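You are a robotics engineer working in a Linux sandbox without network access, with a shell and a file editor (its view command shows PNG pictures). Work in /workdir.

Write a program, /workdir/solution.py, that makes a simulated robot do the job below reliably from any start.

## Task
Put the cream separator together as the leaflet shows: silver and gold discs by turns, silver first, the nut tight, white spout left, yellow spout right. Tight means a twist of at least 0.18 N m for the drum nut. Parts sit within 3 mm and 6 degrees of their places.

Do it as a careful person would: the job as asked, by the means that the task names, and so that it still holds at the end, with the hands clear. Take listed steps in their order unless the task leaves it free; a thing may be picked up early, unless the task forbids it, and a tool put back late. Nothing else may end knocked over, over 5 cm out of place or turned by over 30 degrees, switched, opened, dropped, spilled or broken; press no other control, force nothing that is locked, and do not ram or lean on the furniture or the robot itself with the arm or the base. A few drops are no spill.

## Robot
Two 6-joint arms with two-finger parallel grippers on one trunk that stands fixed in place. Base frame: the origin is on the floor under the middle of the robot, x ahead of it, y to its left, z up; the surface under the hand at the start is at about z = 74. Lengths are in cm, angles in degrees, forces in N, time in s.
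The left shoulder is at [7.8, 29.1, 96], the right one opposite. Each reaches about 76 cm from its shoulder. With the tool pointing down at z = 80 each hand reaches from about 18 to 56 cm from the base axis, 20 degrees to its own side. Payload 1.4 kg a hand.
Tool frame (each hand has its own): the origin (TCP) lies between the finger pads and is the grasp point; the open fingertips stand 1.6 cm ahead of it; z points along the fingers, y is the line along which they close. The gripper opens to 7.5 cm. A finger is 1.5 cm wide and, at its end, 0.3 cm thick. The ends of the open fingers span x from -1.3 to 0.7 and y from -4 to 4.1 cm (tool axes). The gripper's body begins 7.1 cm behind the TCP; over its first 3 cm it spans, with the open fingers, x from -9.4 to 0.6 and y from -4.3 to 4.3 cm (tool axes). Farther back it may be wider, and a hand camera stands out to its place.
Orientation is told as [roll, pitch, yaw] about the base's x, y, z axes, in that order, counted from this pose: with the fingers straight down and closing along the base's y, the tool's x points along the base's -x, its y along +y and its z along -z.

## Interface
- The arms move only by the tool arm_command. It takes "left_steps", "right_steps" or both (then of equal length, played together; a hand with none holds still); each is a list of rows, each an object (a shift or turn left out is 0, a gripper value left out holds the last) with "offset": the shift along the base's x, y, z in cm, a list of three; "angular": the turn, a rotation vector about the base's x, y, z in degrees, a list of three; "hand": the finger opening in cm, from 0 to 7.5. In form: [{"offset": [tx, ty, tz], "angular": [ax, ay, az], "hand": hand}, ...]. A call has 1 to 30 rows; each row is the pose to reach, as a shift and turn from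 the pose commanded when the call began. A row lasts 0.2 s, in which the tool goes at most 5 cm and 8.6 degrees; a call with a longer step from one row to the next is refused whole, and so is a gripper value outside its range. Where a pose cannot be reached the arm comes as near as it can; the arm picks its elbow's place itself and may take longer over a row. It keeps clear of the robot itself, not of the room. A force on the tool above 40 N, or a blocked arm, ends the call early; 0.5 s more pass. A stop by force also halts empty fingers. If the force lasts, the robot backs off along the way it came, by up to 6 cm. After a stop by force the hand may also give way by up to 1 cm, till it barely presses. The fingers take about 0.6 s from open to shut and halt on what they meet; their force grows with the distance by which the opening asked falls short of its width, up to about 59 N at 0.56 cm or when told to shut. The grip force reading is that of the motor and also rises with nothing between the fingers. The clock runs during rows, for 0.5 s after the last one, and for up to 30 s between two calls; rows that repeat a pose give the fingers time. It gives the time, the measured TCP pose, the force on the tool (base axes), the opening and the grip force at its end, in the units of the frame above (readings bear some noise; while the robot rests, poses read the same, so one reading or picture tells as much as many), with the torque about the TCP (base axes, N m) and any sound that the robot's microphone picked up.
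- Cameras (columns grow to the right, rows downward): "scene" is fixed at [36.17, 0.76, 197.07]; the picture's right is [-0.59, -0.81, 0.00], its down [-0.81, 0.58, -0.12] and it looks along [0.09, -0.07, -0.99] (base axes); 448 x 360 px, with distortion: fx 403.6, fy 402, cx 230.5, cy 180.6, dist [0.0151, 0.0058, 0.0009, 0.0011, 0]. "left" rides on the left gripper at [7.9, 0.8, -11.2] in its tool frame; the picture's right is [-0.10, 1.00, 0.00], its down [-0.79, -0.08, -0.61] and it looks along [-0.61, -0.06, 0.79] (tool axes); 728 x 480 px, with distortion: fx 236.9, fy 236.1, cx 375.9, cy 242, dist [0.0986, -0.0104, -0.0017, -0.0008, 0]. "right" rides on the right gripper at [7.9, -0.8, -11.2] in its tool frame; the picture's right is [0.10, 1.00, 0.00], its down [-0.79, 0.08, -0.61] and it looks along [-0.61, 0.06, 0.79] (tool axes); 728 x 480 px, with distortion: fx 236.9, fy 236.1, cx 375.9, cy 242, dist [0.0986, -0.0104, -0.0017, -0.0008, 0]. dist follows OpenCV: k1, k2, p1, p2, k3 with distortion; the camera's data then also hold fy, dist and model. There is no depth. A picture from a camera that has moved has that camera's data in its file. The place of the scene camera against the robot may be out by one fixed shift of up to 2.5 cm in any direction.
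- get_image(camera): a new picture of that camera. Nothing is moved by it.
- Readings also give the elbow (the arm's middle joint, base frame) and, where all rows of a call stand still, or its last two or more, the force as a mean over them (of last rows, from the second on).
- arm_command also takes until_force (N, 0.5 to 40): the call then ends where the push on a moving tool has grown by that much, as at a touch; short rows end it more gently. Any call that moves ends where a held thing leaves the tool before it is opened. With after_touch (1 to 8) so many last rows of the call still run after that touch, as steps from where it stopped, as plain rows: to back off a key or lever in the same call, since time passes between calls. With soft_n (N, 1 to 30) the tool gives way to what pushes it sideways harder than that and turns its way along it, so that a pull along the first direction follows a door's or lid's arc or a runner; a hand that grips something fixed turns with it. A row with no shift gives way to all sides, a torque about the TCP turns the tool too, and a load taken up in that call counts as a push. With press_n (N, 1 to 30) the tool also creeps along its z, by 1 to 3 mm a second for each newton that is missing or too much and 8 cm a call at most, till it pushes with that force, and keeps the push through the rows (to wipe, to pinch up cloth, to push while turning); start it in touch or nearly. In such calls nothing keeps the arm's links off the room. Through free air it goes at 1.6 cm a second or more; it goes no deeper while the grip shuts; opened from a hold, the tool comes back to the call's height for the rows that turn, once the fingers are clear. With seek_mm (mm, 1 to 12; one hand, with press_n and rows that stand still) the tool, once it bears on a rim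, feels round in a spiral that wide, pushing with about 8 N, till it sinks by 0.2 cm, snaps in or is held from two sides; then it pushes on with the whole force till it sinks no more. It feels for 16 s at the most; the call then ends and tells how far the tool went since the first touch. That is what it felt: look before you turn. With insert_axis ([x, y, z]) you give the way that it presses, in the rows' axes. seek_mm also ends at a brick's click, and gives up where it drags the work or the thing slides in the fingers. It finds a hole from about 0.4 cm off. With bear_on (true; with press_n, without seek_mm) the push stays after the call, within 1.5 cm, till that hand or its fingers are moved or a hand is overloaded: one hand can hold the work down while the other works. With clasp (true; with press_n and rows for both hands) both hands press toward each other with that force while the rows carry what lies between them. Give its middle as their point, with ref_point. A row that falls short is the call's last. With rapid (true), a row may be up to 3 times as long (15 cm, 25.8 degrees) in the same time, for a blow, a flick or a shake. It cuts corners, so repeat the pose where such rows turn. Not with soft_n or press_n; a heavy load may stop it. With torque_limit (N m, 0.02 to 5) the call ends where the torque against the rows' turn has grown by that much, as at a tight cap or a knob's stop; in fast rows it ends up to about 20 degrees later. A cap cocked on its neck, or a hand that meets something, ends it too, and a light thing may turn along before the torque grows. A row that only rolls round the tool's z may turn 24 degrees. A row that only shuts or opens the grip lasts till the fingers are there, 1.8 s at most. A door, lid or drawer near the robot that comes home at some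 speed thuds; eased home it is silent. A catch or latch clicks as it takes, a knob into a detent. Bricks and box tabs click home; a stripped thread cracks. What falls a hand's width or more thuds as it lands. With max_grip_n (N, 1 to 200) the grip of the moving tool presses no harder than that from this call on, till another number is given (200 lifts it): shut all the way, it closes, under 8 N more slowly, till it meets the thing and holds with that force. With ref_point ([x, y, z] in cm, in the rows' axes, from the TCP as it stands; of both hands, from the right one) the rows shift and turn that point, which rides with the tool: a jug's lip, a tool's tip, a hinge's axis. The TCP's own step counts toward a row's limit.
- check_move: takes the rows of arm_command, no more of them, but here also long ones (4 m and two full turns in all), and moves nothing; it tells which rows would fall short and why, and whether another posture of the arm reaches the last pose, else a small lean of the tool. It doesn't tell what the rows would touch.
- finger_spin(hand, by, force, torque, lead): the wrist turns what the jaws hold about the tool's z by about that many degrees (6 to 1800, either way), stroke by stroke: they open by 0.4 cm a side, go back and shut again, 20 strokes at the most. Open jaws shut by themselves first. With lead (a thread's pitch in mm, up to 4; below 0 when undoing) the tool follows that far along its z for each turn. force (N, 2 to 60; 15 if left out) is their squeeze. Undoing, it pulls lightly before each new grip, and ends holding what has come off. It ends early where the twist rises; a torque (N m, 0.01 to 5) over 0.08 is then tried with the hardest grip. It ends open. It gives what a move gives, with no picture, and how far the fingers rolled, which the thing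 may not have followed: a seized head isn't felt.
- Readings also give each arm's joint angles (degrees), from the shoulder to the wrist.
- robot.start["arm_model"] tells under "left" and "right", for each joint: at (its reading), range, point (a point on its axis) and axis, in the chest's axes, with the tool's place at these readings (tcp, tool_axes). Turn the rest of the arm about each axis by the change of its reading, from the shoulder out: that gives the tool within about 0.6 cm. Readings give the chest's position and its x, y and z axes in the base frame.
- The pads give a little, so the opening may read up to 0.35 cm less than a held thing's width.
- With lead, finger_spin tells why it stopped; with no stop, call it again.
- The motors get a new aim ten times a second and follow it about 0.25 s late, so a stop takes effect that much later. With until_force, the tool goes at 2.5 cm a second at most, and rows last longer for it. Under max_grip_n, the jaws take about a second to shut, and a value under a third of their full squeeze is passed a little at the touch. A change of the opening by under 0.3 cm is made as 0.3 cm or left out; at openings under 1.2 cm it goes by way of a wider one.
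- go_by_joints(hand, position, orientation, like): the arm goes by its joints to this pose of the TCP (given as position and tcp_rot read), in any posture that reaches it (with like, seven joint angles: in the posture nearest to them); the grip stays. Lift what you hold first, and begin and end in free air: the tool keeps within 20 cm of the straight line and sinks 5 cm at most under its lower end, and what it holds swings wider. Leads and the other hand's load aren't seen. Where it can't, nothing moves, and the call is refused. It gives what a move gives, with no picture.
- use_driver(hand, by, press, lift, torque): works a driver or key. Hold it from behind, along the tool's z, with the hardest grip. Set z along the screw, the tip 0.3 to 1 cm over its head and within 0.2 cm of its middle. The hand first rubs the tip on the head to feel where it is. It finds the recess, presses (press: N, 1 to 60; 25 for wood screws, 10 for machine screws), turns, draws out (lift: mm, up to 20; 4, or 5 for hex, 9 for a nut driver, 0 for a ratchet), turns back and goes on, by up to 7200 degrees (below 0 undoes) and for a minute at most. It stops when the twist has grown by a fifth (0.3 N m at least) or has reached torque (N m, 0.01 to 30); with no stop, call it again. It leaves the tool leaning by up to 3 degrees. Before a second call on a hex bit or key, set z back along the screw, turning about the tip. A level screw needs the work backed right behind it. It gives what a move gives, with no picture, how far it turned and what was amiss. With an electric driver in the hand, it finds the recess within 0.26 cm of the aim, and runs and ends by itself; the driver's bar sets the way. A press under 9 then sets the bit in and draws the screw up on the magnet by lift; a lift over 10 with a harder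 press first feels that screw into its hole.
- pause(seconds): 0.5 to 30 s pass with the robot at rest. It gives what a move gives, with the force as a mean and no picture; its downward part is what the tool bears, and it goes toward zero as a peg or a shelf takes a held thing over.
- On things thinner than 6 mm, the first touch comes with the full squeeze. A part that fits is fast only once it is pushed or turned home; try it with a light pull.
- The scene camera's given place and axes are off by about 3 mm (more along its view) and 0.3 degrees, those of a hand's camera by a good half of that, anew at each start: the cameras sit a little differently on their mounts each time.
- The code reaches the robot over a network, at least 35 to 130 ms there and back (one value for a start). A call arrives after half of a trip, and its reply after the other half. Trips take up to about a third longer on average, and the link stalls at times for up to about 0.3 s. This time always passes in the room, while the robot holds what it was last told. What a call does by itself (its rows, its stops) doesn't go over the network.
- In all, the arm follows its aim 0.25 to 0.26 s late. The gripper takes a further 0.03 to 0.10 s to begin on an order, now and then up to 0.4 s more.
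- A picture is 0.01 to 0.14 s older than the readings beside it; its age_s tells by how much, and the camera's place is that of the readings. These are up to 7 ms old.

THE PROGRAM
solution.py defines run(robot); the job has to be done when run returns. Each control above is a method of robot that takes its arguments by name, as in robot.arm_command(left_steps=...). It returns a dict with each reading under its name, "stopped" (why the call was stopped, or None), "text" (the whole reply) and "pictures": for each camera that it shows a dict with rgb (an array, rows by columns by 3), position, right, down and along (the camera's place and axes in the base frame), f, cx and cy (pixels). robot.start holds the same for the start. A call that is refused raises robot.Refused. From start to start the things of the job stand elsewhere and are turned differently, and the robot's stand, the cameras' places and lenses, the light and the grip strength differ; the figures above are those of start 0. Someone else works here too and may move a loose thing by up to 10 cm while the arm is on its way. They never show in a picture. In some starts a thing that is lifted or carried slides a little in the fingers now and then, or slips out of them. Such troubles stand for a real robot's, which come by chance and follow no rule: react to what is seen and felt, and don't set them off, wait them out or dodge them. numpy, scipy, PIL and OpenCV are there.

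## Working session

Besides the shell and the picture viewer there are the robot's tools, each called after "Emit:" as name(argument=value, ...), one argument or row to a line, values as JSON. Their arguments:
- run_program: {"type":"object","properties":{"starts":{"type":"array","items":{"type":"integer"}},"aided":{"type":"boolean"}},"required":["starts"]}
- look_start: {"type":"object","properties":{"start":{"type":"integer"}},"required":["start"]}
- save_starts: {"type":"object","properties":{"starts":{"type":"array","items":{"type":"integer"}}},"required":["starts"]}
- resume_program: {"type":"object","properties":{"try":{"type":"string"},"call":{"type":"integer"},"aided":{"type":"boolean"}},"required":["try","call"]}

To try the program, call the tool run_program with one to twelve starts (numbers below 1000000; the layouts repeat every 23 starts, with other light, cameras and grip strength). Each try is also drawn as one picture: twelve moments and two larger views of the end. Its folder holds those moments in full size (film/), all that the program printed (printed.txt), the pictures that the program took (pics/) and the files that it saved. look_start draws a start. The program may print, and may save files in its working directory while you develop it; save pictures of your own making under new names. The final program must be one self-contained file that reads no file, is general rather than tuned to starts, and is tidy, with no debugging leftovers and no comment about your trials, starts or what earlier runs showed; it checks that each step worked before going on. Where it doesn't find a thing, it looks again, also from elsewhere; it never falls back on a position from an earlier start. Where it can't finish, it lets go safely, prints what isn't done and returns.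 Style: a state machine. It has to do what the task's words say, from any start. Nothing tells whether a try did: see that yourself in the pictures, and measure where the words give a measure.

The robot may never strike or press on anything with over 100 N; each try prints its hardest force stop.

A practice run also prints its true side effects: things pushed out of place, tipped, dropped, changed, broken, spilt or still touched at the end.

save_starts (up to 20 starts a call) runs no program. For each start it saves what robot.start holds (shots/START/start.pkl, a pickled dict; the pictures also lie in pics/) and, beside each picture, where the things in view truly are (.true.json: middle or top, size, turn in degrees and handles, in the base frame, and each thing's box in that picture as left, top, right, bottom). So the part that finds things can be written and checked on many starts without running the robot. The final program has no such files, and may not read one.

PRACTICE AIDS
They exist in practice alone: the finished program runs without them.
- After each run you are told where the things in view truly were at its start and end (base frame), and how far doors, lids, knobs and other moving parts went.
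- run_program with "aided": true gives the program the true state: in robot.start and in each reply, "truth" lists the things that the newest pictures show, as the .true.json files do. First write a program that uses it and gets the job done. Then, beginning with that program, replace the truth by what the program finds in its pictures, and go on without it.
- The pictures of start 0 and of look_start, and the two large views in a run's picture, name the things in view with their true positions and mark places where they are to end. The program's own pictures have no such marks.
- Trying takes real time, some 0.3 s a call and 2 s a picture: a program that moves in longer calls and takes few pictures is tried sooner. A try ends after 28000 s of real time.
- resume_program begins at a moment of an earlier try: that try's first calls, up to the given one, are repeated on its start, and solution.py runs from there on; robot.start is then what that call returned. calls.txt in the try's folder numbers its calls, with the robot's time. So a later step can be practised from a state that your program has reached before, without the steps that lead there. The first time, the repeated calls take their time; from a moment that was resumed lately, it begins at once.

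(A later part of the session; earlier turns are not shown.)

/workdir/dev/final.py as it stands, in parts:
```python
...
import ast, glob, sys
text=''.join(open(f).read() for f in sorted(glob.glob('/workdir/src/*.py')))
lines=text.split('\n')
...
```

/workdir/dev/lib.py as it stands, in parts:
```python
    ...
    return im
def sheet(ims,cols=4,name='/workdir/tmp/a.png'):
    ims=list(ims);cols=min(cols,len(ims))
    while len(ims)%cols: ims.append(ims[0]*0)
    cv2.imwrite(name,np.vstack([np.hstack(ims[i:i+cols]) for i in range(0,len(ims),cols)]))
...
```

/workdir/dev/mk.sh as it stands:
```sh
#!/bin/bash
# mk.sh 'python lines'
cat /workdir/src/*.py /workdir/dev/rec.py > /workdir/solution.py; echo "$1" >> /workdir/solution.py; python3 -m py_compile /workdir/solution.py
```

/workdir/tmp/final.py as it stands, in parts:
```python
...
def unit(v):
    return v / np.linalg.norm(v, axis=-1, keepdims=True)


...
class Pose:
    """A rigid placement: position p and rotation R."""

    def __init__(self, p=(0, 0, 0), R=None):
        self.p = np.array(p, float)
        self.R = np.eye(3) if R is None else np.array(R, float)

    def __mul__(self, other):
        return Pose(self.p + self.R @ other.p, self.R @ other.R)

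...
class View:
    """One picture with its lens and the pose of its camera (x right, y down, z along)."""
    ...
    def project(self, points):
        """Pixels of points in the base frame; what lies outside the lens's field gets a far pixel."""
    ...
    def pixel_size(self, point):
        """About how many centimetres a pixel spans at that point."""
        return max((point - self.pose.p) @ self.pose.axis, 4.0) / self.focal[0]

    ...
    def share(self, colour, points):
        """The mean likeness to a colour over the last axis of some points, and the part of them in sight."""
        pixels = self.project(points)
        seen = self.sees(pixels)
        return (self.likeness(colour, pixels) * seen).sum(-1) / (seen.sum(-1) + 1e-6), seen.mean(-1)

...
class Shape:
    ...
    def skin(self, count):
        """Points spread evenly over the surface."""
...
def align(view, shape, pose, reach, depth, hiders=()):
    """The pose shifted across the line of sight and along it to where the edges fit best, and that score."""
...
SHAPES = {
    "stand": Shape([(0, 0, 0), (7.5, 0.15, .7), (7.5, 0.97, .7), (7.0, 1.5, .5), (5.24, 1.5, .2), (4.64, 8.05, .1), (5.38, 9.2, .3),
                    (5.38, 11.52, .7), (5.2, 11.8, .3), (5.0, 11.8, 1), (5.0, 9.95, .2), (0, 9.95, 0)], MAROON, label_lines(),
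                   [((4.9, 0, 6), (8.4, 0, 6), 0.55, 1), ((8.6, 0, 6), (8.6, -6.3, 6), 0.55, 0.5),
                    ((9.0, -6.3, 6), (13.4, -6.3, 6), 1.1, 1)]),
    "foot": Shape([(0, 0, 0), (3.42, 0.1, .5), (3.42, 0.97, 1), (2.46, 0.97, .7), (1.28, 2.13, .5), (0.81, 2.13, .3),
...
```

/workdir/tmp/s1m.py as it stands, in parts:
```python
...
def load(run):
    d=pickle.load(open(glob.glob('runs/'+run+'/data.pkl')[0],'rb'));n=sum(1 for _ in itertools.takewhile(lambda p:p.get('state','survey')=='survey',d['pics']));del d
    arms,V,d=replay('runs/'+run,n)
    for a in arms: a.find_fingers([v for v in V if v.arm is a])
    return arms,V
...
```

```bash
cd /workdir; ls runs/058_start162/pics | head -6; python3 -c "
import json;print(json.load(open('runs/058_start162/pics/'+sorted(__import__('os').listdir('runs/058_start162/pics'))[6])))" | cut -c1-700
cat > dev/discs.py <<'E'
"""For clean runs: crops of the disc stack just before the hood goes on. usage: discs.py batch start:x,y ..."""
import sys,glob,json,os
sys.path.insert(0,'/workdir')
import numpy as np,cv2
import importlib.util
sp=importlib.util.spec_from_file_location('S','/workdir/tmp/final.py');S=importlib.util.module_from_spec(sp);sp.loader.exec_module(S)
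tiles=[]
for a in sys.argv[2:]:
    st,xy=a.split(':');x,y=map(float,xy.split(','))
    best=[]
    fs=sorted(glob.glob('/workdir/runs/%s_start%s/pics/*.json'%(sys.argv[1],st)))
    for f in fs[60:]:
        j=json.load(open(f))
        if 'position' not in j or np.linalg.norm(np.array(j['position'])-[x,y,88])>30: continue
        im=cv2.imread(f[:-5]+'.png')
        v=S.View(dict(j,rgb=im[...,::-1]))
        pose=S.Pose((x,y,74+14.65))
        p2,sc=S.align(v,S.SHAPES['neck'],pose,2.0,1.0)
        blue=v.share(S.BLUE,p2(S.SHAPES['neck'].skin(60)))[0]
        if blue>0.5 and sc>0.15:
            el=np.degrees(np.arcsin(S.unit(v.pose.p-p2.p)[2]))
            best.append((el,f,v,p2,im))
            if len(best)>=4: break
    el,f,v,p2,im=min(best,key=lambda b:b[0])
    c=v.project(p2.p-[0,0,1.2]);r=4.2/v.pixel_size(p2.p)
    M=np.array([[160/r,0,160-c[0]*160/r],[0,160/r,160-c[1]*160/r]])
    t=cv2.warpAffine(im,M,(320,320),flags=cv2.INTER_CUBIC)
    cv2.putText(t,'%s %s el%.0f'%(st,os.path.basename(f)[:3],el),(3,14),0,0.5,(0,255,0),1);tiles.append(t)
while len(tiles)%4: tiles.append(tiles[0]*0)
cv2.imwrite('/workdir/tmp/a.png',np.vstack([np.hstack(tiles[i:i+4]) for i in range(0,len(tiles),4)]))
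E
export OMP_NUM_THREADS=1; time python3 dev/discs.py 058 151:38.6,-9 152:34.3,-6.4 153:37.2,-9.75 154:33.6,-5.7 155:35.4,-7.7 156:34.7,-5.7 157:33.9,-4.4 158:34,-9.1 159:37.4,-7.9 160:37.7,-9.3 161:37.1,-7.7 162:37.6,-2.75
```

```text
000_left.json
000_left.png
000_right.json
000_right.png
000_scene.json
000_scene.png
{'position': [23.58, -5.31, 103.62], 'right': [0.001, 0.9972, -0.0743], 'down': [0.7597, 0.0475, 0.6485], 'along': [0.6502, -0.0571, -0.7576], 'f': 236.9, 'cx': 375.9, 'cy': 242.0, 'fy': 236.1, 'dist': [0.0986, -0.0104, -0.0017, -0.0008, 0], 'model': 'radial', 'age_s': 0.052}
real	2m47.118s
user	2m45.425s
sys	0m0.731s
```

View /workdir/tmp/a.png

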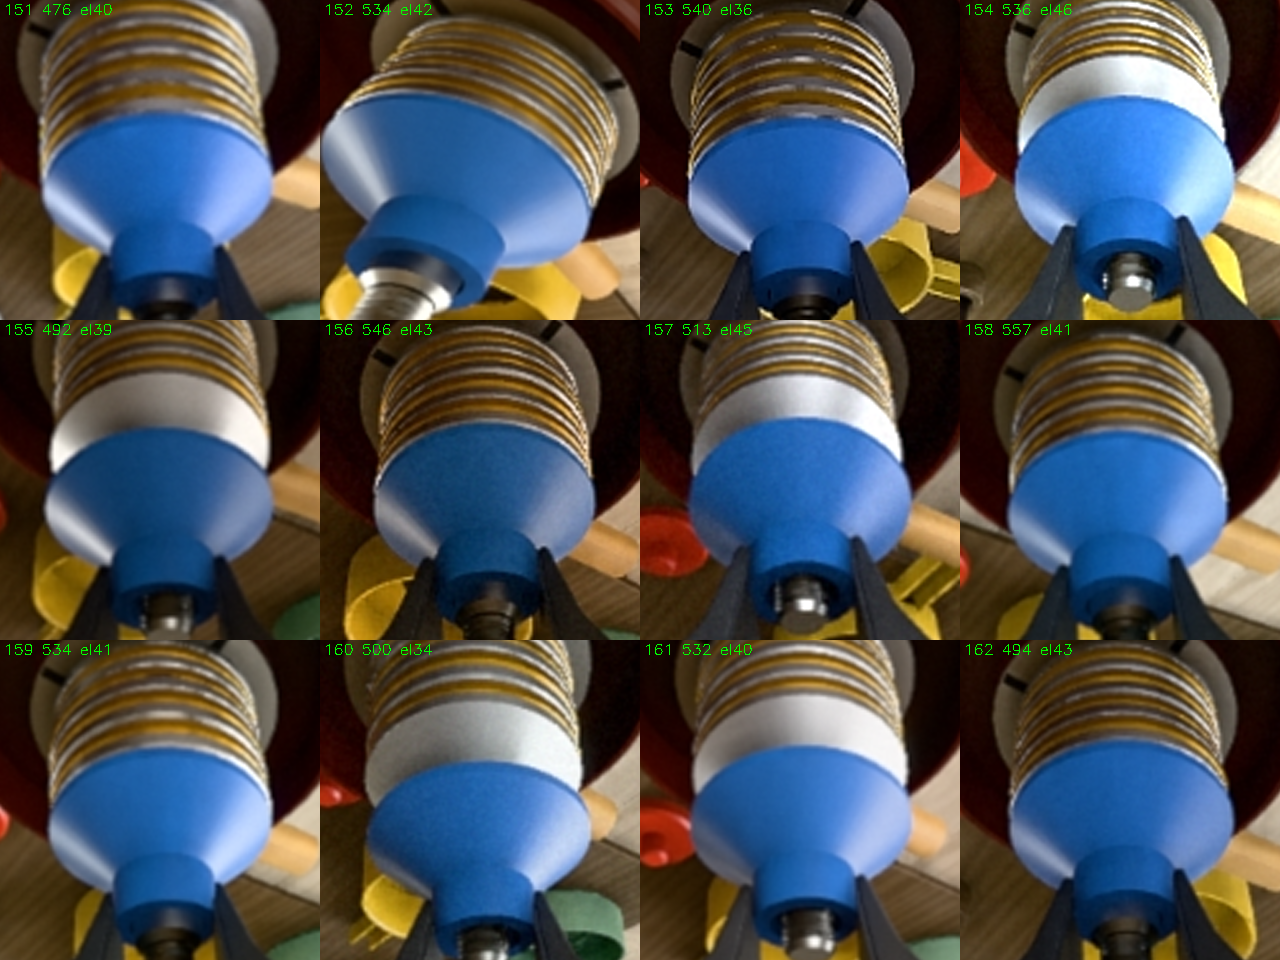

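```bash
cd /workdir; cp solution.py old/final_058.py; dev/mk.sh ''
```

```text
(no output)
```

Emit:
run_program(
  starts=[163,164,165,166,167,168,169,170,171,172,173,174],
)

```text
start 163: the program ran to its end; ended at 1706 s after 986 calls; force stops 0; side effects: none; picture: runs/059_start163/film.png
truly, at the start (base frame, cm): cream separator stand middle [57.7, -6.7, 79.9], turned -66.0 degrees; drum foot middle [39.2, 10.4, 79.6], turned -76.0 degrees; silver cone disc middle [46.4, 32.8, 76.9], turned -88.0 degrees; gold cone disc middle [37.4, 41.2, 76.9], turned -88.0 degrees; silver cone disc middle [63.9, 14.0, 76.9], turned -88.0 degrees; gold cone disc middle [55.1, 33.1, 76.9], turned -88.0 degrees; silver cone disc middle [54.8, 41.7, 76.9], turned -88.0 degrees; gold cone disc middle [46.7, 24.1, 76.9], turned -88.0 degrees; silver cone disc middle [63.5, 23.0, 76.9], turned -88.0 degrees; gold cone disc middle [46.1, 41.5, 76.9], turned -88.0 degrees; silver cone disc middle [55.4, 24.4, 76.9], turned -88.0 degrees; blue neck disc middle [36.4, 25.7, 76.2], turned -48.0 degrees; drum hood middle [51.6, 15.6, 78.4], turned -53.0 degrees; white milk spout middle [39.1, -53.1, 77.6], turned 22.0 degrees; yellow cream spout middle [51.7, -31.6, 77.1], turned -89.0 degrees; float chamber middle [69.9, -32.1, 76.8], turned -130.0 degrees
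truly, at the end (base frame, cm): cream separator stand middle [40.9, -8.2, 79.9], turned -88.0 degrees; drum foot middle [37.9, -8.3, 88.8], turned -93.0 degrees; drum hood middle [37.9, -8.2, 88.6], turned -47.0 degrees; white milk spout middle [37.7, -4.4, 87.8], turned -88.0 degrees; yellow cream spout middle [38.0, -12.2, 92.2], turned -88.0 degrees; float chamber middle [37.9, -8.3, 95.8], turned -96.0 degrees; milk tank middle [37.8, -8.4, 101.3], turned -54.0 degrees; milk stopper middle [37.9, -8.4, 103.5], turned -49.0 degrees; drum nut middle [37.9, -8.3, 92.9], turned -160.0 degrees; spout drying board middle [53.4, -40.2, 75.6], turned -89.0 degrees; disc drying board middle [50.4, 27.1, 76.1], turned -88.0 degrees
stand at [37.82 -8.11 74.19] 1.38 goal [37. -9.] strokes 4
line_up: the left arm can't reach [38.  -8.  96.1]
carry: the gold can't be set down as it is held
carry: the gold can't be set down as it is held
pick: the hood isn't where it was
refound hood [42.29 15.61 74.84] [ 0.01 -0.    1.  ] from [51.75 15.61 74.75]
tight 17 strokes, free 0.04, twist 0.39, h 18.20
The cream separator is put together.
calls 986 pics 217 cpu 226 MB 271

start 164: the program ran to its end; ended at 1567 s after 903 calls; force stops 0; side effects: none; picture: runs/059_start164/film.png
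truly, at the start (base frame, cm): cream separator stand middle [56.7, -6.2, 79.9], turned 159.0 degrees; drum foot middle [39.9, 16.0, 79.6], turned 163.0 degrees; silver cone disc middle [47.5, 33.1, 76.9], turned -91.0 degrees; gold cone disc middle [39.0, 42.0, 76.9], turned -91.0 degrees; silver cone disc middle [63.9, 13.5, 76.9], turned -91.0 degrees; gold cone disc middle [56.2, 32.9, 76.9], turned -91.0 degrees; silver cone disc middle [56.4, 41.6, 76.9], turned -91.0 degrees; gold cone disc middle [47.3, 24.4, 76.9], turned -91.0 degrees; silver cone disc middle [64.1, 22.5, 76.9], turned -91.0 degrees; gold cone disc middle [47.7, 41.8, 76.9], turned -91.0 degrees; silver cone disc middle [56.0, 24.2, 76.9], turned -91.0 degrees; blue neck disc middle [38.6, 24.6, 76.2], turned -91.0 degrees; drum hood middle [52.5, 12.7, 78.4], turned 179.0 degrees; white milk spout middle [38.5, -49.2, 77.6], turned -90.0 degrees; yellow cream spout middle [50.5, -32.4, 77.1], turned -90.0 degrees; float chamber middle [73.6, -33.4, 76.6], turned -9.0 degrees
truly, at the end (base frame, cm): cream separator stand middle [36.2, -6.1, 79.9], turned -91.0 degrees; drum foot middle [33.2, -6.0, 88.8], turned 84.0 degrees; drum hood middle [33.2, -6.1, 88.6], turned 143.0 degrees; white milk spout middle [33.3, -2.2, 87.8], turned -91.0 degrees; yellow cream spout middle [33.2, -10.0, 92.2], turned -91.0 degrees; float chamber middle [33.3, -6.1, 95.8], turned 47.0 degrees; red float middle [33.3, -5.9, 96.1], turned -72.0 degrees; milk tank middle [33.3, -6.0, 101.3], turned 163.0 degrees; milk stopper middle [33.3, -6.1, 103.5], turned -32.0 degrees; drum nut middle [33.2, -6.0, 92.9], turned 109.0 degrees; spout drying board middle [52.0, -41.0, 75.6], turned -90.0 degrees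; disc drying board middle [51.2, 27.2, 76.1], turned -91.0 degrees
stand at [33.17 -6.2  74.19] -0.79 goal [34.  -5.5] strokes 4
tight 18 strokes, free 0.04, twist 0.42, h 18.20
The cream separator is put together.
calls 903 pics 191 cpu 182 MB 272

start 165: the program ran to its end; ended at 1547 s after 946 calls; force stops 0; side effects: none; picture: runs/059_start165/film.png
truly, at the start (base frame, cm): cream separator stand middle [55.0, -13.4, 79.9], turned -91.0 degrees; drum foot middle [37.2, 10.3, 79.6], turned -84.0 degrees; silver cone disc middle [41.0, 27.8, 76.9], turned -81.0 degrees; gold cone disc middle [31.0, 34.9, 76.9], turned -81.0 degrees; silver cone disc middle [60.8, 11.5, 76.9], turned -81.0 degrees; gold cone disc middle [49.6, 29.2, 76.9], turned -81.0 degrees; silver cone disc middle [48.2, 37.8, 76.9], turned -81.0 degrees; gold cone disc middle [42.5, 19.2, 76.9], turned -81.0 degrees; silver cone disc middle [59.3, 20.4, 76.9], turned -81.0 degrees; gold cone disc middle [39.6, 36.4, 76.9], turned -81.0 degrees; silver cone disc middle [51.0, 20.7, 76.9], turned -81.0 degrees; blue neck disc middle [30.8, 17.9, 76.2], turned -61.0 degrees; drum hood middle [53.5, 5.3, 78.4], turned 83.0 degrees; white milk spout middle [34.8, -60.7, 77.6], turned 100.0 degrees; yellow cream spout middle [46.7, -37.3, 77.1], turned -88.0 degrees; float chamber middle [66.1, -35.2, 76.8], turned -158.0 degrees
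truly, at the end (base frame, cm): cream separator stand middle [38.1, -10.2, 79.9], turned -92.0 degrees; drum foot middle [35.1, -10.1, 88.8], turned -97.0 degrees; drum hood middle [35.1, -10.2, 88.6], turned 46.0 degrees; white milk spout middle [35.2, -6.1, 87.8], turned -92.0 degrees; yellow cream spout middle [34.9, -13.7, 92.2], turned -92.0 degrees; float chamber middle [35.0, -9.8, 95.8], turned -126.0 degrees; red float middle [35.0, -9.8, 96.1], turned -40.0 degrees; milk tank middle [35.0, -9.9, 101.3], turned 113.0 degrees; milk stopper middle [35.0, -10.0, 103.5], turned -31.0 degrees; drum nut middle [35.1, -10.1, 92.9], turned -26.0 degrees; spout drying board middle [48.5, -45.9, 75.6], turned -88.0 degrees; disc drying board middle [45.7, 22.7, 76.1], turned -81.0 degrees
stand at [34.89 -9.96 74.26] -1.96 goal [34. -9.] strokes 4
tight 19 strokes, free 0.05, twist 0.48, h 18.20
gauge: the bowl sits beside the axis
gauge: the bowl sits beside the axis
The cream separator is put together.
calls 946 pics 212 cpu 180 MB 271

start 166: the program ran to its end; ended at 1538 s after 917 calls; force stops 0; side effects: none; picture: runs/059_start166/film.png
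truly, at the start (base frame, cm): cream separator stand middle [55.8, -9.5, 79.9], turned -101.0 degrees; drum foot middle [35.2, 11.3, 79.6], turned -143.0 degrees; silver cone disc middle [45.1, 31.7, 76.9], turned -85.0 degrees; gold cone disc middle [35.7, 39.7, 76.9], turned -85.0 degrees; silver cone disc middle [63.4, 13.9, 76.9], turned -85.0 degrees; gold cone disc middle [53.7, 32.4, 76.9], turned -85.0 degrees; silver cone disc middle [53.0, 41.1, 76.9], turned -85.0 degrees; gold cone disc middle [45.8, 23.0, 76.9], turned -85.0 degrees; silver cone disc middle [62.7, 22.8, 76.9], turned -85.0 degrees; gold cone disc middle [44.4, 40.4, 76.9], turned -85.0 degrees; silver cone disc middle [54.5, 23.8, 76.9], turned -85.0 degrees; blue neck disc middle [37.1, 22.3, 76.2], turned -85.0 degrees; drum hood middle [50.6, 10.4, 78.4], turned -148.0 degrees; white milk spout middle [37.9, -54.7, 77.6], turned 99.0 degrees; yellow cream spout middle [50.5, -32.4, 77.1], turned -90.0 degrees; float chamber middle [66.7, -33.9, 76.8], turned 133.0 degrees
truly, at the end (base frame, cm): cream separator stand middle [41.3, -8.8, 79.9], turned -88.0 degrees; drum foot middle [38.3, -9.0, 88.8], turned 177.0 degrees; drum hood middle [38.3, -9.0, 88.6], turned 180.0 degrees; white milk spout middle [38.3, -5.1, 87.8], turned -87.0 degrees; yellow cream spout middle [38.7, -12.7, 92.2], turned -86.0 degrees; float chamber middle [38.4, -8.7, 95.8], turned 171.0 degrees; red float middle [38.4, -8.7, 96.1], turned -135.0 degrees; milk tank middle [38.4, -8.7, 101.3], turned -151.0 degrees; milk stopper middle [38.4, -8.7, 103.5], turned -47.0 degrees; drum nut middle [38.3, -9.0, 92.9], turned 10.0 degrees; spout drying board middle [52.0, -41.0, 75.6], turned -90.0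 degrees; disc drying board middle [49.3, 26.2, 76.1], turned -85.0 degrees
stand at [38.1  -8.71 74.09] 2.52 goal [37. -9.] strokes 5
tight 18 strokes, free 0.05, twist 0.44, h 18.20
check: the white doesn't sit right
The cream separator is put together.
calls 917 pics 203 cpu 199 MB 277

start 167: the program ran to its end; ended at 1668 s after 932 calls; force stops 0; side effects: none; picture: runs/059_start167/film.png
truly, at the start (base frame, cm): cream separator stand middle [53.3, -6.6, 79.9], turned -19.0 degrees; drum foot middle [36.5, 11.4, 79.6], turned -117.0 degrees; silver cone disc middle [40.1, 33.4, 76.9], turned -88.0 degrees; gold cone disc middle [31.1, 41.8, 76.9], turned -88.0 degrees; silver cone disc middle [57.6, 14.8, 76.9], turned -88.0 degrees; gold cone disc middle [48.8, 33.8, 76.9], turned -88.0 degrees; silver cone disc middle [48.5, 42.5, 76.9], turned -88.0 degrees; gold cone disc middle [40.4, 24.7, 76.9], turned -88.0 degrees; silver cone disc middle [57.3, 23.8, 76.9], turned -88.0 degrees; gold cone disc middle [39.8, 42.1, 76.9], turned -88.0 degrees; silver cone disc middle [49.1, 25.1, 76.9], turned -88.0 degrees; blue neck disc middle [26.0, 20.7, 76.0], turned 32.0 degrees; drum hood middle [46.4, 13.3, 78.4], turned -102.0 degrees; white milk spout middle [34.6, -49.1, 77.6], turned -89.0 degrees; yellow cream spout middle [46.3, -32.0, 77.1], turned -89.0 degrees; float chamber middle [67.0, -29.5, 76.8], turned 163.0 degrees
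truly, at the end (base frame, cm): cream separator stand middle [38.4, -8.1, 79.9], turned -90.0 degrees; drum foot middle [35.4, -8.1, 88.8], turned 175.0 degrees; drum hood middle [35.3, -8.1, 88.6], turned -100.0 degrees; white milk spout middle [35.4, -4.2, 87.8], turned -89.0 degrees; yellow cream spout middle [35.7, -11.9, 92.2], turned -88.0 degrees; float chamber middle [35.5, -8.1, 95.8], turned -154.0 degrees; red float middle [35.4, -8.2, 96.1], turned -168.0 degrees; milk tank middle [35.5, -8.1, 101.3], turned -1.0 degrees; milk stopper middle [35.4, -8.1, 103.5], turned -39.0 degrees; drum nut middle [35.4, -8.1, 92.9], turned 176.0 degrees; spout drying board middle [47.9, -40.7, 75.6], turned -89.0 degrees; disc drying board middle [44.1, 27.8, 76.1], turned -88.0 degrees
stand at [35.19 -8.03 74.  ] -0.18 goal [34.  -7.5] strokes 4
carry: the left arm was stopped on its way: stopped in row 20 (left hand): the held thing left the tool; the commanded pose is now the measured one
refound gold [48.12  3.37 74.03] [0.01 0.   1.  ] from [44.48  0.8  96.55]
pick: the hood isn't where it was
refound hood [39.58 15.72 74.84] [ 0. -0.  1.] from [46.4  13.09 74.74]
tight 18 strokes, free 0.04, twist 0.45, h 18.20
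The cream separator is put together.
calls 932 pics 206 cpu 236 MB 272

start 168: the program ran to its end; ended at 1471 s after 891 calls; force stops 0; side effects: none; picture: runs/059_start168/film.png
truly, at the start (base frame, cm): cream separator stand middle [53.7, -2.1, 79.9], turned -12.0 degrees; drum foot middle [31.0, 15.8, 79.4], turned -24.0 degrees; silver cone disc middle [46.0, 37.9, 76.9], turned -91.0 degrees; gold cone disc middle [37.4, 46.8, 76.9], turned -91.0 degrees; silver cone disc middle [62.6, 18.4, 76.9], turned -91.0 degrees; gold cone disc middle [54.7, 37.8, 76.9], turned -91.0 degrees; silver cone disc middle [54.8, 46.5, 76.9], turned -91.0 degrees; gold cone disc middle [45.9, 29.2, 76.9], turned -91.0 degrees; silver cone disc middle [62.7, 27.4, 76.9], turned -91.0 degrees; gold cone disc middle [46.1, 46.6, 76.9], turned -91.0 degrees; silver cone disc middle [54.6, 29.1, 76.9], turned -91.0 degrees; blue neck disc middle [37.2, 29.4, 76.2], turned -91.0 degrees; drum hood middle [51.6, 18.6, 78.4], turned -91.0 degrees; white milk spout middle [38.3, -45.6, 77.6], turned -2.0 degrees; yellow cream spout middle [49.1, -27.8, 77.1], turned -91.0 degrees; float chamber middle [69.1, -25.9, 76.8], turned -75.0 degrees
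truly, at the end (base frame, cm): cream separator stand middle [42.6, -8.6, 79.9], turned -91.0 degrees; drum foot middle [39.6, -8.5, 88.8], turned -6.0 degrees; drum hood middle [39.6, -8.5, 88.6], turned -128.0 degrees; white milk spout middle [39.7, -4.6, 87.8], turned -90.0 degrees; yellow cream spout middle [39.9, -12.3, 92.2], turned -88.0 degrees; float chamber middle [39.8, -8.5, 95.8], turned -42.0 degrees; red float middle [39.7, -8.6, 96.1], turned -91.0 degrees; milk tank middle [39.8, -8.5, 101.3], turned -112.0 degrees; milk stopper middle [39.8, -8.4, 103.5], turned -64.0 degrees; drum nut middle [39.6, -8.5, 92.9], turned -47.0 degrees; spout drying board middle [50.5, -36.5, 75.6], turned -91.0 degrees; disc drying board middle [49.7, 32.1, 76.1], turned -91.0 degrees
stand at [39.55 -8.38 73.92] -1.71 goal [37.5 -8. ] strokes 4
tight 17 strokes, free 0.04, twist 0.39, h 18.20
The cream separator is put together.
calls 891 pics 191 cpu 191 MB 277

start 169: the program ran to its end; ended at 1635 s after 983 calls; force stops 0; side effects: none; picture: runs/059_start169/film.png
truly, at the start (base frame, cm): cream separator stand middle [53.0, -6.9, 79.9], turned 27.0 degrees; drum foot middle [35.2, 10.3, 79.6], turned -48.0 degrees; silver cone disc middle [47.4, 33.4, 76.9], turned -89.0 degrees; gold cone disc middle [38.5, 41.9, 76.9], turned -89.0 degrees; silver cone disc middle [64.6, 14.4, 76.9], turned -89.0 degrees; gold cone disc middle [56.1, 33.5, 76.9], turned -89.0 degrees; silver cone disc middle [55.9, 42.2, 76.9], turned -89.0 degrees; gold cone disc middle [47.6, 24.7, 76.9], turned -89.0 degrees; silver cone disc middle [64.4, 23.4, 76.9], turned -89.0 degrees; gold cone disc middle [47.2, 42.1, 76.9], turned -89.0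 degrees; silver cone disc middle [56.3, 24.8, 76.9], turned -89.0 degrees; blue neck disc middle [37.3, 21.8, 76.2], turned 132.0 degrees; drum hood middle [47.4, 13.4, 78.4], turned -144.0 degrees; white milk spout middle [37.9, -55.0, 77.6], turned 48.0 degrees; yellow cream spout middle [49.6, -32.7, 77.1], turned -89.0 degrees; float chamber middle [68.7, -30.7, 76.8], turned -152.0 degrees
truly, at the end (base frame, cm): cream separator stand middle [39.9, -6.9, 79.9], turned -89.0 degrees; drum foot middle [36.9, -7.0, 88.8], turned -93.0 degrees; drum hood middle [36.9, -7.0, 88.6], turned -177.0 degrees; white milk spout middle [36.7, -3.2, 87.8], turned -88.0 degrees; yellow cream spout middle [37.1, -10.9, 92.2], turned -89.0 degrees; float chamber middle [37.0, -7.0, 95.8], turned -106.0 degrees; red float middle [37.1, -7.0, 96.1], turned -137.0 degrees; milk tank middle [37.0, -7.0, 101.3], turned -13.0 degrees; milk stopper middle [37.1, -6.9, 103.5], turned -38.0 degrees; drum nut middle [36.9, -7.0, 92.9], turned -147.0 degrees; spout drying board middle [51.4, -41.3, 75.6], turned -89.0 degrees; disc drying board middle [51.3, 27.6, 76.1], turned -89.0 degrees
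stand at [36.72 -6.88 74.34] 1.57 goal [36.5 -7.5] strokes 6
line_up: the left arm can't reach [36.9 -6.8 96.4]
carry: the silver can't be set down as it is held
carry: the silver can't be set down as it is held
tight 17 strokes, free 0.05, twist 0.48, h 18.20
The cream separator is put together.
calls 983 pics 210 cpu 189 MB 271

start 170: the program ran to its end; ended at 1490 s after 911 calls; force stops 0; side effects: none; picture: runs/059_start170/film.png
truly, at the start (base frame, cm): cream separator stand middle [52.1, -11.9, 79.9], turned 1.0 degrees; drum foot middle [30.1, 11.4, 79.6], turned -46.0 degrees; silver cone disc middle [41.1, 32.7, 76.9], turned -89.0 degrees; gold cone disc middle [32.3, 41.3, 76.9], turned -89.0 degrees; silver cone disc middle [58.1, 13.5, 76.9], turned -89.0 degrees; gold cone disc middle [49.8, 32.7, 76.9], turned -89.0 degrees; silver cone disc middle [49.7, 41.4, 76.9], turned -89.0 degrees; gold cone disc middle [41.2, 24.0, 76.9], turned -89.0 degrees; silver cone disc middle [58.0, 22.5, 76.9], turned -89.0 degrees; gold cone disc middle [41.0, 41.4, 76.9], turned -89.0 degrees; silver cone disc middle [49.9, 24.0, 76.9], turned -89.0 degrees; blue neck disc middle [32.5, 23.9, 76.2], turned -89.0 degrees; drum hood middle [47.6, 16.5, 78.4], turned -1.0 degrees; white milk spout middle [31.4, -53.7, 77.6], turned -92.0 degrees; yellow cream spout middle [45.5, -37.3, 77.1], turned -90.0 degrees; float chamber middle [65.2, -36.8, 76.8], turned 92.0 degrees
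truly, at the end (base frame, cm): cream separator stand middle [36.1, -9.4, 79.9], turned -91.0 degrees; drum foot middle [33.1, -9.4, 88.8], turned -96.0 degrees; drum hood middle [33.0, -9.4, 88.6], turned -47.0 degrees; white milk spout middle [33.2, -5.6, 87.8], turned -91.0 degrees; yellow cream spout middle [33.1, -13.2, 92.2], turned -90.0 degrees; float chamber middle [33.1, -9.4, 95.8], turned 132.0 degrees; red float middle [33.1, -9.3, 96.1], turned -64.0 degrees; milk tank middle [33.2, -9.4, 101.3], turned -157.0 degrees; milk stopper middle [33.1, -9.4, 103.5], turned -31.0 degrees; drum nut middle [33.1, -9.4, 92.9], turned -140.0 degrees; spout drying board middle [47.0, -46.0, 75.6], turned -90.0 degrees; disc drying board middle [44.9, 26.9, 76.1], turned -89.0 degrees
stand at [33.09 -8.99 74.42] -0.30 goal [34.  -8.5] strokes 4
tight 17 strokes, free 0.03, twist 0.44, h 18.20
The cream separator is put together.
calls 911 pics 194 cpu 172 MB 270

start 171: the program ran to its end; ended at 1644 s after 942 calls; force stops 1, the hardest at 40 N; side effects: none; picture: runs/059_start171/film.png
truly, at the start (base frame, cm): cream separator stand middle [54.4, 1.9, 79.9], turned -78.0 degrees; drum foot middle [36.9, 17.8, 79.6], turned 138.0 degrees; silver cone disc middle [42.1, 41.8, 76.9], turned -92.0 degrees; gold cone disc middle [33.7, 50.7, 76.9], turned -92.0 degrees; silver cone disc middle [58.4, 22.0, 76.9], turned -92.0 degrees; gold cone disc middle [50.8, 41.5, 76.9], turned -92.0 degrees; silver cone disc middle [51.0, 50.2, 76.9], turned -92.0 degrees; gold cone disc middle [41.9, 33.1, 76.9], turned -92.0 degrees; silver cone disc middle [58.6, 31.0, 76.9], turned -92.0 degrees; gold cone disc middle [42.4, 50.5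, 76.9], turned -92.0 degrees; silver cone disc middle [50.6, 32.8, 76.9], turned -92.0 degrees; blue neck disc middle [32.3, 31.4, 76.2], turned -88.0 degrees; drum hood middle [49.4, 20.6, 78.4], turned 59.0 degrees; white milk spout middle [32.3, -45.2, 77.6], turned -89.0 degrees; yellow cream spout middle [44.1, -28.2, 77.1], turned -89.0 degrees; float chamber middle [65.0, -26.6, 76.8], turned 62.0 degrees
truly, at the end (base frame, cm): cream separator stand middle [36.9, -6.2, 79.9], turned -92.0 degrees; white milk spout middle [34.1, -2.3, 87.8], turned -92.0 degrees; yellow cream spout middle [33.9, -9.9, 92.2], turned -91.0 degrees; float chamber middle [33.9, -6.1, 95.8], turned 105.0 degrees; red float middle [33.8, -6.1, 96.1], turned 22.0 degrees; milk tank middle [33.9, -6.1, 101.3], turned 149.0 degrees; milk stopper middle [33.9, -6.1, 103.5], turned -61.0 degrees; disc drying board middle [45.7, 35.9, 76.1], turned -92.0 degrees; spout drying board middle [45.7, -36.8, 75.6], turned -89.0 degrees
stand at [33.78 -6.23 74.27] -1.57 goal [34.  -6.5] strokes 6
line_up: the left arm can't reach [33.9 -6.2 96.1]
tight 18 strokes, free 0.04, twist 0.39, h 18.20
The cream separator is put together.
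calls 942 pics 200 cpu 192 MB 268

start 172: the program ran to its end; ended at 1681 s after 982 calls; force stops 0; side effects: none; picture: runs/059_start172/film.png
truly, at the start (base frame, cm): cream separator stand middle [55.9, -5.4, 79.9], turned 79.0 degrees; drum foot middle [40.5, 10.8, 79.6], turned 55.0 degrees; silver cone disc middle [47.9, 35.4, 76.9], turned -84.0 degrees; gold cone disc middle [38.3, 43.1, 76.9], turned -84.0 degrees; silver cone disc middle [66.7, 18.0, 76.9], turned -84.0 degrees; gold cone disc middle [56.6, 36.4, 76.9], turned -84.0 degrees; silver cone disc middle [55.6, 45.0, 76.9], turned -84.0 degrees; gold cone disc middle [48.8, 26.8, 76.9], turned -84.0 degrees; silver cone disc middle [65.7, 27.0, 76.9], turned -84.0 degrees; gold cone disc middle [47.0, 44.1, 76.9], turned -84.0 degrees; silver cone disc middle [57.5, 27.7, 76.9], turned -84.0 degrees; blue neck disc middle [40.1, 28.4, 76.2], turned -149.0 degrees; drum hood middle [50.7, 16.0, 78.4], turned -38.0 degrees; white milk spout middle [46.6, -55.6, 77.6], turned 85.0 degrees; yellow cream spout middle [50.7, -33.5, 77.1], turned -92.0 degrees; float chamber middle [69.0, -28.0, 76.8], turned -144.0 degrees
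truly, at the end (base frame, cm): cream separator stand middle [39.3, -6.0, 79.9], turned -90.0 degrees; drum foot middle [36.3, -6.0, 88.8], turned -5.0 degrees; drum hood middle [36.3, -6.1, 88.6], turned -69.0 degrees; white milk spout middle [36.3, -2.2, 87.8], turned -90.0 degrees; yellow cream spout middle [36.3, -9.8, 92.2], turned -91.0 degrees; float chamber middle [36.4, -5.9, 95.8], turned -106.0 degrees; red float middle [36.4, -5.9, 96.1], turned -7.0 degrees; milk tank middle [36.4, -6.0, 101.3], turned -96.0 degrees; milk stopper middle [36.3, -6.0, 103.5], turned -43.0 degrees; drum nut middle [36.3, -6.0, 92.9], turned 107.0 degrees; spout drying board middle [51.9, -42.2, 75.6], turned -92.0 degrees; disc drying board middle [52.3, 30.1, 76.1], turned -84.0 degrees
stand at [36.24 -6.15 74.08] -0.66 goal [35.5 -6. ] strokes 6
MISSED silver 0
tight 18 strokes, free 0.05, twist 0.47, h 18.20
The cream separator is put together.
calls 982 pics 210 cpu 187 MB 274

start 173: the program ran to its end; ended at 1600 s after 918 calls; force stops 0; side effects: none; picture: runs/059_start173/film.png
truly, at the start (base frame, cm): cream separator stand middle [53.9, -6.2, 79.9], turned -118.0 degrees; drum foot middle [36.7, 12.4, 79.6], turned -151.0 degrees; silver cone disc middle [45.8, 36.5, 76.9], turned -87.0 degrees; gold cone disc middle [36.6, 44.7, 76.9], turned -87.0 degrees; silver cone disc middle [63.8, 18.3, 76.9], turned -87.0 degrees; gold cone disc middle [54.5, 37.1, 76.9], turned -87.0 degrees; silver cone disc middle [54.0, 45.7, 76.9], turned -87.0 degrees; gold cone disc middle [46.4, 27.8, 76.9], turned -87.0 degrees; silver cone disc middle [63.2, 27.3, 76.9], turned -87.0 degrees; gold cone disc middle [45.3, 45.2, 76.9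], turned -87.0 degrees; silver cone disc middle [55.1, 28.4, 76.9], turned -87.0 degrees; blue neck disc middle [32.7, 24.9, 76.1], turned -171.0 degrees; drum hood middle [52.8, 17.6, 78.4], turned -87.0 degrees; white milk spout middle [39.5, -50.3, 77.6], turned -90.0 degrees; yellow cream spout middle [51.5, -33.5, 77.1], turned -90.0 degrees; float chamber middle [69.8, -28.1, 76.8], turned 174.0 degrees
truly, at the end (base frame, cm): cream separator stand middle [39.7, -6.6, 79.9], turned -91.0 degrees; drum foot middle [36.7, -6.6, 88.8], turned -96.0 degrees; drum hood middle [36.7, -6.7, 88.6], turned -124.0 degrees; white milk spout middle [36.9, -2.7, 87.8], turned -91.0 degrees; yellow cream spout middle [36.8, -10.4, 92.2], turned -91.0 degrees; float chamber middle [36.9, -6.5, 95.8], turned -153.0 degrees; red float middle [36.8, -6.4, 96.1], turned -110.0 degrees; milk tank middle [36.9, -6.5, 101.3], turned 5.0 degrees; milk stopper middle [36.9, -6.5, 103.5], turned -40.0 degrees; drum nut middle [36.7, -6.6, 92.9], turned -74.0 degrees; spout drying board middle [53.0, -42.2, 75.6], turned -90.0 degrees; disc drying board middle [50.0, 31.0, 76.1], turned -87.0 degrees
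stand at [36.36 -6.82 74.22] -1.36 goal [36.5 -7. ] strokes 4
carry: the left arm was stopped on its way: stopped in row 4 (left hand): the held thing left the tool; the commanded pose is now the measured one
refound foot [36.44 12.51 75.  ] [0.01 0.   1.  ] from [38.97 10.11 82.55]
tight 18 strokes, free 0.05, twist 0.40, h 18.20
The cream separator is put together.
calls 918 pics 205 cpu 226 MB 272

start 174: the program ran to its end; ended at 1494 s after 921 calls; force stops 0; side effects: none; picture: runs/059_start174/film.png
truly, at the start (base frame, cm): cream separator stand middle [52.0, -7.1, 79.9], turned -179.0 degrees; drum foot middle [41.6, 14.4, 79.6], turned 82.0 degrees; silver cone disc middle [45.7, 33.8, 76.9], turned -90.0 degrees; gold cone disc middle [37.0, 42.5, 76.9], turned -90.0 degrees; silver cone disc middle [62.5, 14.5, 76.9], turned -90.0 degrees; gold cone disc middle [54.4, 33.8, 76.9], turned -90.0 degrees; silver cone disc middle [54.4, 42.5, 76.9], turned -90.0 degrees; gold cone disc middle [45.7, 25.1, 76.9], turned -90.0 degrees; silver cone disc middle [62.5, 23.5, 76.9], turned -90.0 degrees; gold cone disc middle [45.7, 42.5, 76.9], turned -90.0 degrees; silver cone disc middle [54.4, 25.1, 76.9], turned -90.0 degrees; blue neck disc middle [31.1, 24.1, 76.0], turned 89.0 degrees; drum hood middle [52.9, 10.9, 78.4], turned -103.0 degrees; white milk spout middle [39.6, -54.7, 77.6], turned 83.0 degrees; yellow cream spout middle [49.5, -33.2, 77.1], turned -91.0 degrees; float chamber middle [71.7, -38.5, 76.7], turned -98.0 degrees
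truly, at the end (base frame, cm): cream separator stand middle [42.0, -8.8, 79.9], turned -88.0 degrees; drum foot middle [39.0, -8.9, 88.8], turned 87.0 degrees; drum hood middle [39.0, -8.8, 88.6], turned -135.0 degrees; white milk spout middle [38.8, -5.0, 87.8], turned -87.0 degrees; yellow cream spout middle [39.2, -12.7, 92.2], turned -89.0 degrees; float chamber middle [39.0, -8.9, 95.8], turned -55.0 degrees; red float middle [39.0, -8.9, 96.1], turned -137.0 degrees; milk tank middle [39.0, -8.9, 101.3], turned 25.0 degrees; milk stopper middle [39.0, -9.0, 103.5], turned -50.0 degrees; drum nut middle [39.0, -8.9, 92.9], turned -136.0 degrees; spout drying board middle [50.9, -41.8, 75.6], turned -91.0 degrees; disc drying board middle [49.5, 28.0, 76.1], turned -90.0 degrees
stand at [39.14 -8.58 74.08] 1.22 goal [37.5 -9. ] strokes 3
tight 17 strokes, free 0.04, twist 0.42, h 18.20
check: the plug doesn't sit right
The cream separator is put together.
calls 921 pics 201 cpu 184 MB 271
```

```bash
cd /workdir; for s in 165 166; do echo == $s; grep -E "^[0-9]+ (pick|lowered|placed|gauged)" runs/059_start$s/log.txt | awk '/pick white/{f=1} f' | cut -c1-150; done
```

```text
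== 165
670 pick white right [ 34.   -57.25  74.88] tilt 10.00 
701 lowered white [0.09 0.05 0.24] proud 0.25 lean 0.1 [-0.5 -0.4 -0.3]
705 placed white [ 0.1   0.09 -0.06] lean 0.5 off -0.8
707 placed white [ 0.04  0.08 -0.01] lean 0.4 off -0.7
707 pick yellow right [ 46.55 -33.67  74.78] tilt 15.00 
736 lowered yellow [ 0.04 -0.04  0.14] proud 0.15 lean 0.1 [0.  0.  0.4]
740 placed yellow [ 0.14  0.02 -0.02] lean 0.4 off -0.1
742 placed yellow [ 0.08 -0.   -0.03] lean 0.9 off -0.5
742 pick chamber right [ 66.07 -35.39  74.51] tilt 40.00 
763 lowered chamber [-0.03  0.06  0.05] proud 0.07 lean 0.1 [0.2 0.  0.2]
767 placed chamber [ 0.02  0.04 -0.04] lean 0.1 off 0.0
774 gauged 3 [0.07 0.05] [ 0.12 -0.02] [0.04 0.04]
774 pick float right [ 33.21 -30.35  74.88] tilt 30.00 
798 lowered float [0.07 0.01 0.28] proud 0.29 lean 0.2 [0.  0.4 0.2]
802 placed float [ 0.02 -0.02 -0.05] lean 0.8 off 0.0
802 pick bowl right [ 58.87 -61.44  74.76] tilt 35.00 
823 lowered bowl [-0.02 -0.14  0.26] proud 0.31 lean 0.5 [ 0.7  0.8 -1.6]
825 lowered bowl [0.14 0.06 0.04] proud 0.10 lean 0.6 [-0.2 -1.6 -3.2]
827 lowered bowl [-0.12 -0.13  0.34] proud 0.37 lean 0.4 [ 0.6  1.3 -1.3]
829 lowered bowl [0.05 0.12 0.09] proud 0.11 lean 0.3 [-0.4 -1.3 -2.6]
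833 placed bowl [0.06 0.08 0.  ] lean 0.4 off 0.0
840 gauged 3 [0.07 0.03] [0.12 0.01] [0.1  0.09] [0.08 0.23]
842 pick bowl right [35.34 -9.98 97.36] tilt 30.00 
864 lowered bowl [0.15 0.08 0.15] proud 0.18 lean 0.3 [ 0.3  0.6 -1.4]
866 lowered bowl [0.1  0.06 0.17] proud 0.19 lean 0.2 [-0.1 -0.2 -2.8]
868 lowered bowl [ 0.01 -0.04  0.36] proud 0.37 lean 0.1 [ 1.   1.3 -1.5]
870 lowered bowl [0.   0.01 0.25] proud 0.27 lean 0.2 [ 0.2  0.6 -1.7]
874 placed bowl [-0.04  0.13  0.13] lean 0.8 off 0.0
881 gauged 3 [0.06 0.08] [0.01 0.11] [-0.04  0.13] [-0.12  0.25]
883 pick bowl right [34.9  -9.86 97.36] tilt 35.00 
906 lowered bowl [0.13 0.08 0.2 ] proud 0.24 lean 0.4 [ 0.4  0.4 -1. ]
908 lowered bowl [-0.11 -0.03  0.26] proud 0.28 lean 0.2 [ 0.3  0.1 -3. ]
912 placed bowl [ 0.05  0.14 -0.19] lean 0.5 off 0.0
919 gauged 3 [0.03 0.1 ] [-0.    0.14] [-0.01  0.17] [-0.03  0.2 ]
919 pick plug right [ 35.26 -40.54  74.9 ] tilt 35.00 
943 placed plug [-0.08  0.1   0.16] lean 0.8 off 0.0
945 placed plug [0.03 0.1  0.01] lean 0.1 off 0.0
== 166
683 pick white right [ 37.21 -51.11  74.92] tilt 10.00 
715 lowered white [-0.01 -0.01  0.17] proud 0.19 lean 0.2 [ 0.1  0.2 -0.3]
719 placed white [-0.06  0.01 -0.1 ] lean 0.6 off 4.8
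721 placed white [-0.03 -0.04 -0.15] lean 0.9 off 4.7
725 pick white right [38.33 -8.97 84.94] tilt 15.00 
754 lowered white [ 0.06 -0.05  0.1 ] proud 0.11 lean 0.1 [-0.8  0.7 -0.3]
758 placed white [ 0.13  0.02 -0.1 ] lean 0.7 off -0.0
760 placed white [ 0.11  0.01 -0.11] lean 1.0 off -0.2
760 pick yellow right [ 50.41 -28.66  74.78] tilt 15.00 
786 lowered yellow [ 0.07 -0.02  0.1 ] proud 0.11 lean 0.1 [0.4 0.4 1.1]
790 placed yellow [0.02 0.01 0.01] lean 0.2 off -0.0
792 placed yellow [ 0.14 -0.05 -0.23] lean 1.2 off -0.2
792 pick chamber right [ 66.63 -34.04  74.49] tilt 40.00 
816 lowered chamber [ 0.03 -0.02  0.03] proud 0.04 lean 0.0 [ 0.4  0.5 -0.6]
820 placed chamber [ 0.1   0.01 -0.14] lean 0.9 off 0.0
826 gauged 3 [ 0.09 -0.05] [ 0.01 -0.05] [ 0.01 -0.12]
826 pick float right [ 37.36 -27.16  74.9 ] tilt 30.00 
852 lowered float [-0.06  0.09  0.14] proud 0.18 lean 0.9 [ 0.  -0.1  0. ]
856 placed float [-0.04  0.07 -0.04] lean 0.9 off 0.0
856 pick bowl right [ 58.92 -54.62  74.77] tilt 35.00 
879 lowered bowl [ 0.06 -0.03  0.26] proud 0.30 lean 0.4 [ 1.   0.4 -0.5]
883 placed bowl [-0.04 -0.07  0.03] lean 1.1 off 0.0
890 gauged 3 [ 0.03 -0.05] [0.04 0.06] [0.02 0.12] [0.04 0.22]
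890 pick plug right [ 38.91 -35.17  74.87] tilt 35.00 
914 placed plug [-0.06  0.13  0.07] lean 0.3 off 0.0
916 placed plug [0.06 0.14 0.07] lean 0.4 off 0.0
```

```bash
cd /workdir; cat > tmp/t13.py <<'E'
import pickle,sys,glob
for st in sys.argv[2:]:
    d=pickle.load(open(glob.glob('/workdir/runs/%s_start%s/data.pkl'%(sys.argv[1],st))[0],'rb'))
    for i,(n,k,r) in enumerate(d['log']):
        if r.get('stopped') and 'touch' not in r['stopped'][:0]: print(st,i+1,n,r['stopped'][:200])
E
python3 tmp/t13.py 059 171; grep -n -B12 -A25 "STATE recover" runs/059_start171/log.txt | cut -c1-170 | head -70
```

```text
171 485 arm_command stopped in row 1 (left hand): the force on the tool passed its limit at 40 N (the readings are from after the stop); the commanded pose is now the measured one
359-450   seen silver [-0.06 -0.13 -0.12] m 0.71 lean 1.2
360-453   seen silver [ 0.03  0.   -0.06] m 0.65 lean 1.2
361-454   at grip [0.16 0.07 0.14] None
362-455   width 5.50
363-458   held m 0.62 w 122 shown 0.88
364-458   in hand [-0.04 -0.    0.1 ] [ 0.21 -3.48 -0.07] o 5.46
365-458 STATE carry 10 pic 100
366-460 STATE line_up 10 pic 100
367-461   held m 0.71 w 117 shown 0.81
368-461   in hand [ 0.08  0.02 -0.06] [-0.1  -4.41 -0.01] o 5.46
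369-461   stack [-0.13 -0.18  0.06] lean 0.9 m 0.64 w 302 [0.02 0.02 0.05]
370-461   lined [-0.34  0.03 -0.48] lean 3.46
371:461 STATE recover 10 pic 101
372-461 STATE try_again 10 pic 101
373-464   held m 0.71 w 117 shown 0.81
374-464   in hand [ 0.01 -0.01 -0.03] [ 0.31 -0.   -0.04] o 5.46
375-464 STATE carry 10 pic 102
376-466 STATE line_up 10 pic 102
377-467   held m 0.62 w 128 shown 0.90
378-467   in hand [0.02 0.   0.02] [-0.35  1.05  0.05] o 5.46
379-467   stack [-0.46 -0.33 -0.11] lean 1.2 m 0.68 w 292 [0.02 0.02 0.06]
380-467   lined [0.02 0.28 0.17] lean 2.25
381-468 STATE lower 10 pic 103
382-469   low 19.49 [ 0.04 -0.02 19.42] [ 1.8 -2.2  0.1]
383-470   low 18.48 [-0.03  0.11 18.29] [ 0.6 -2.9  0.4]
384-471   low 17.47 [-0.06  0.12 17.45] [ 1.5 -2.1  0.3]
385-472   low 16.46 [-0.03  0.05 16.34] [ 1.  -0.5 -0.8]
386-473   low 15.45 [ 0.04  0.05 15.27] [ 0.2 -1.2  0.6]
387-473 STATE let_go 10 pic 103
388-476 STATE check 11 pic 103
389-477   stack [-0.15  0.01 -0.03] lean 1.3 m 0.65 w 360 [0.02 0.02 0.04]
390-477   top m 0.67 w 78
391-477 placed silver [-0.02 -0.01  0.05] lean 1.2 off 0.0
392-477 STATE choose 11 pic 104
393-477 STATE pick 11 pic 104
394-477 pick neck left [31.85 31.35 74.98] tilt 15.00 
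395-481   seen neck [ 0.13  0.29 -0.  ] m 0.82 lean 1.3
396-483   seen neck [-0.05 -0.04  0.01] m 0.83 lean 1.5
```

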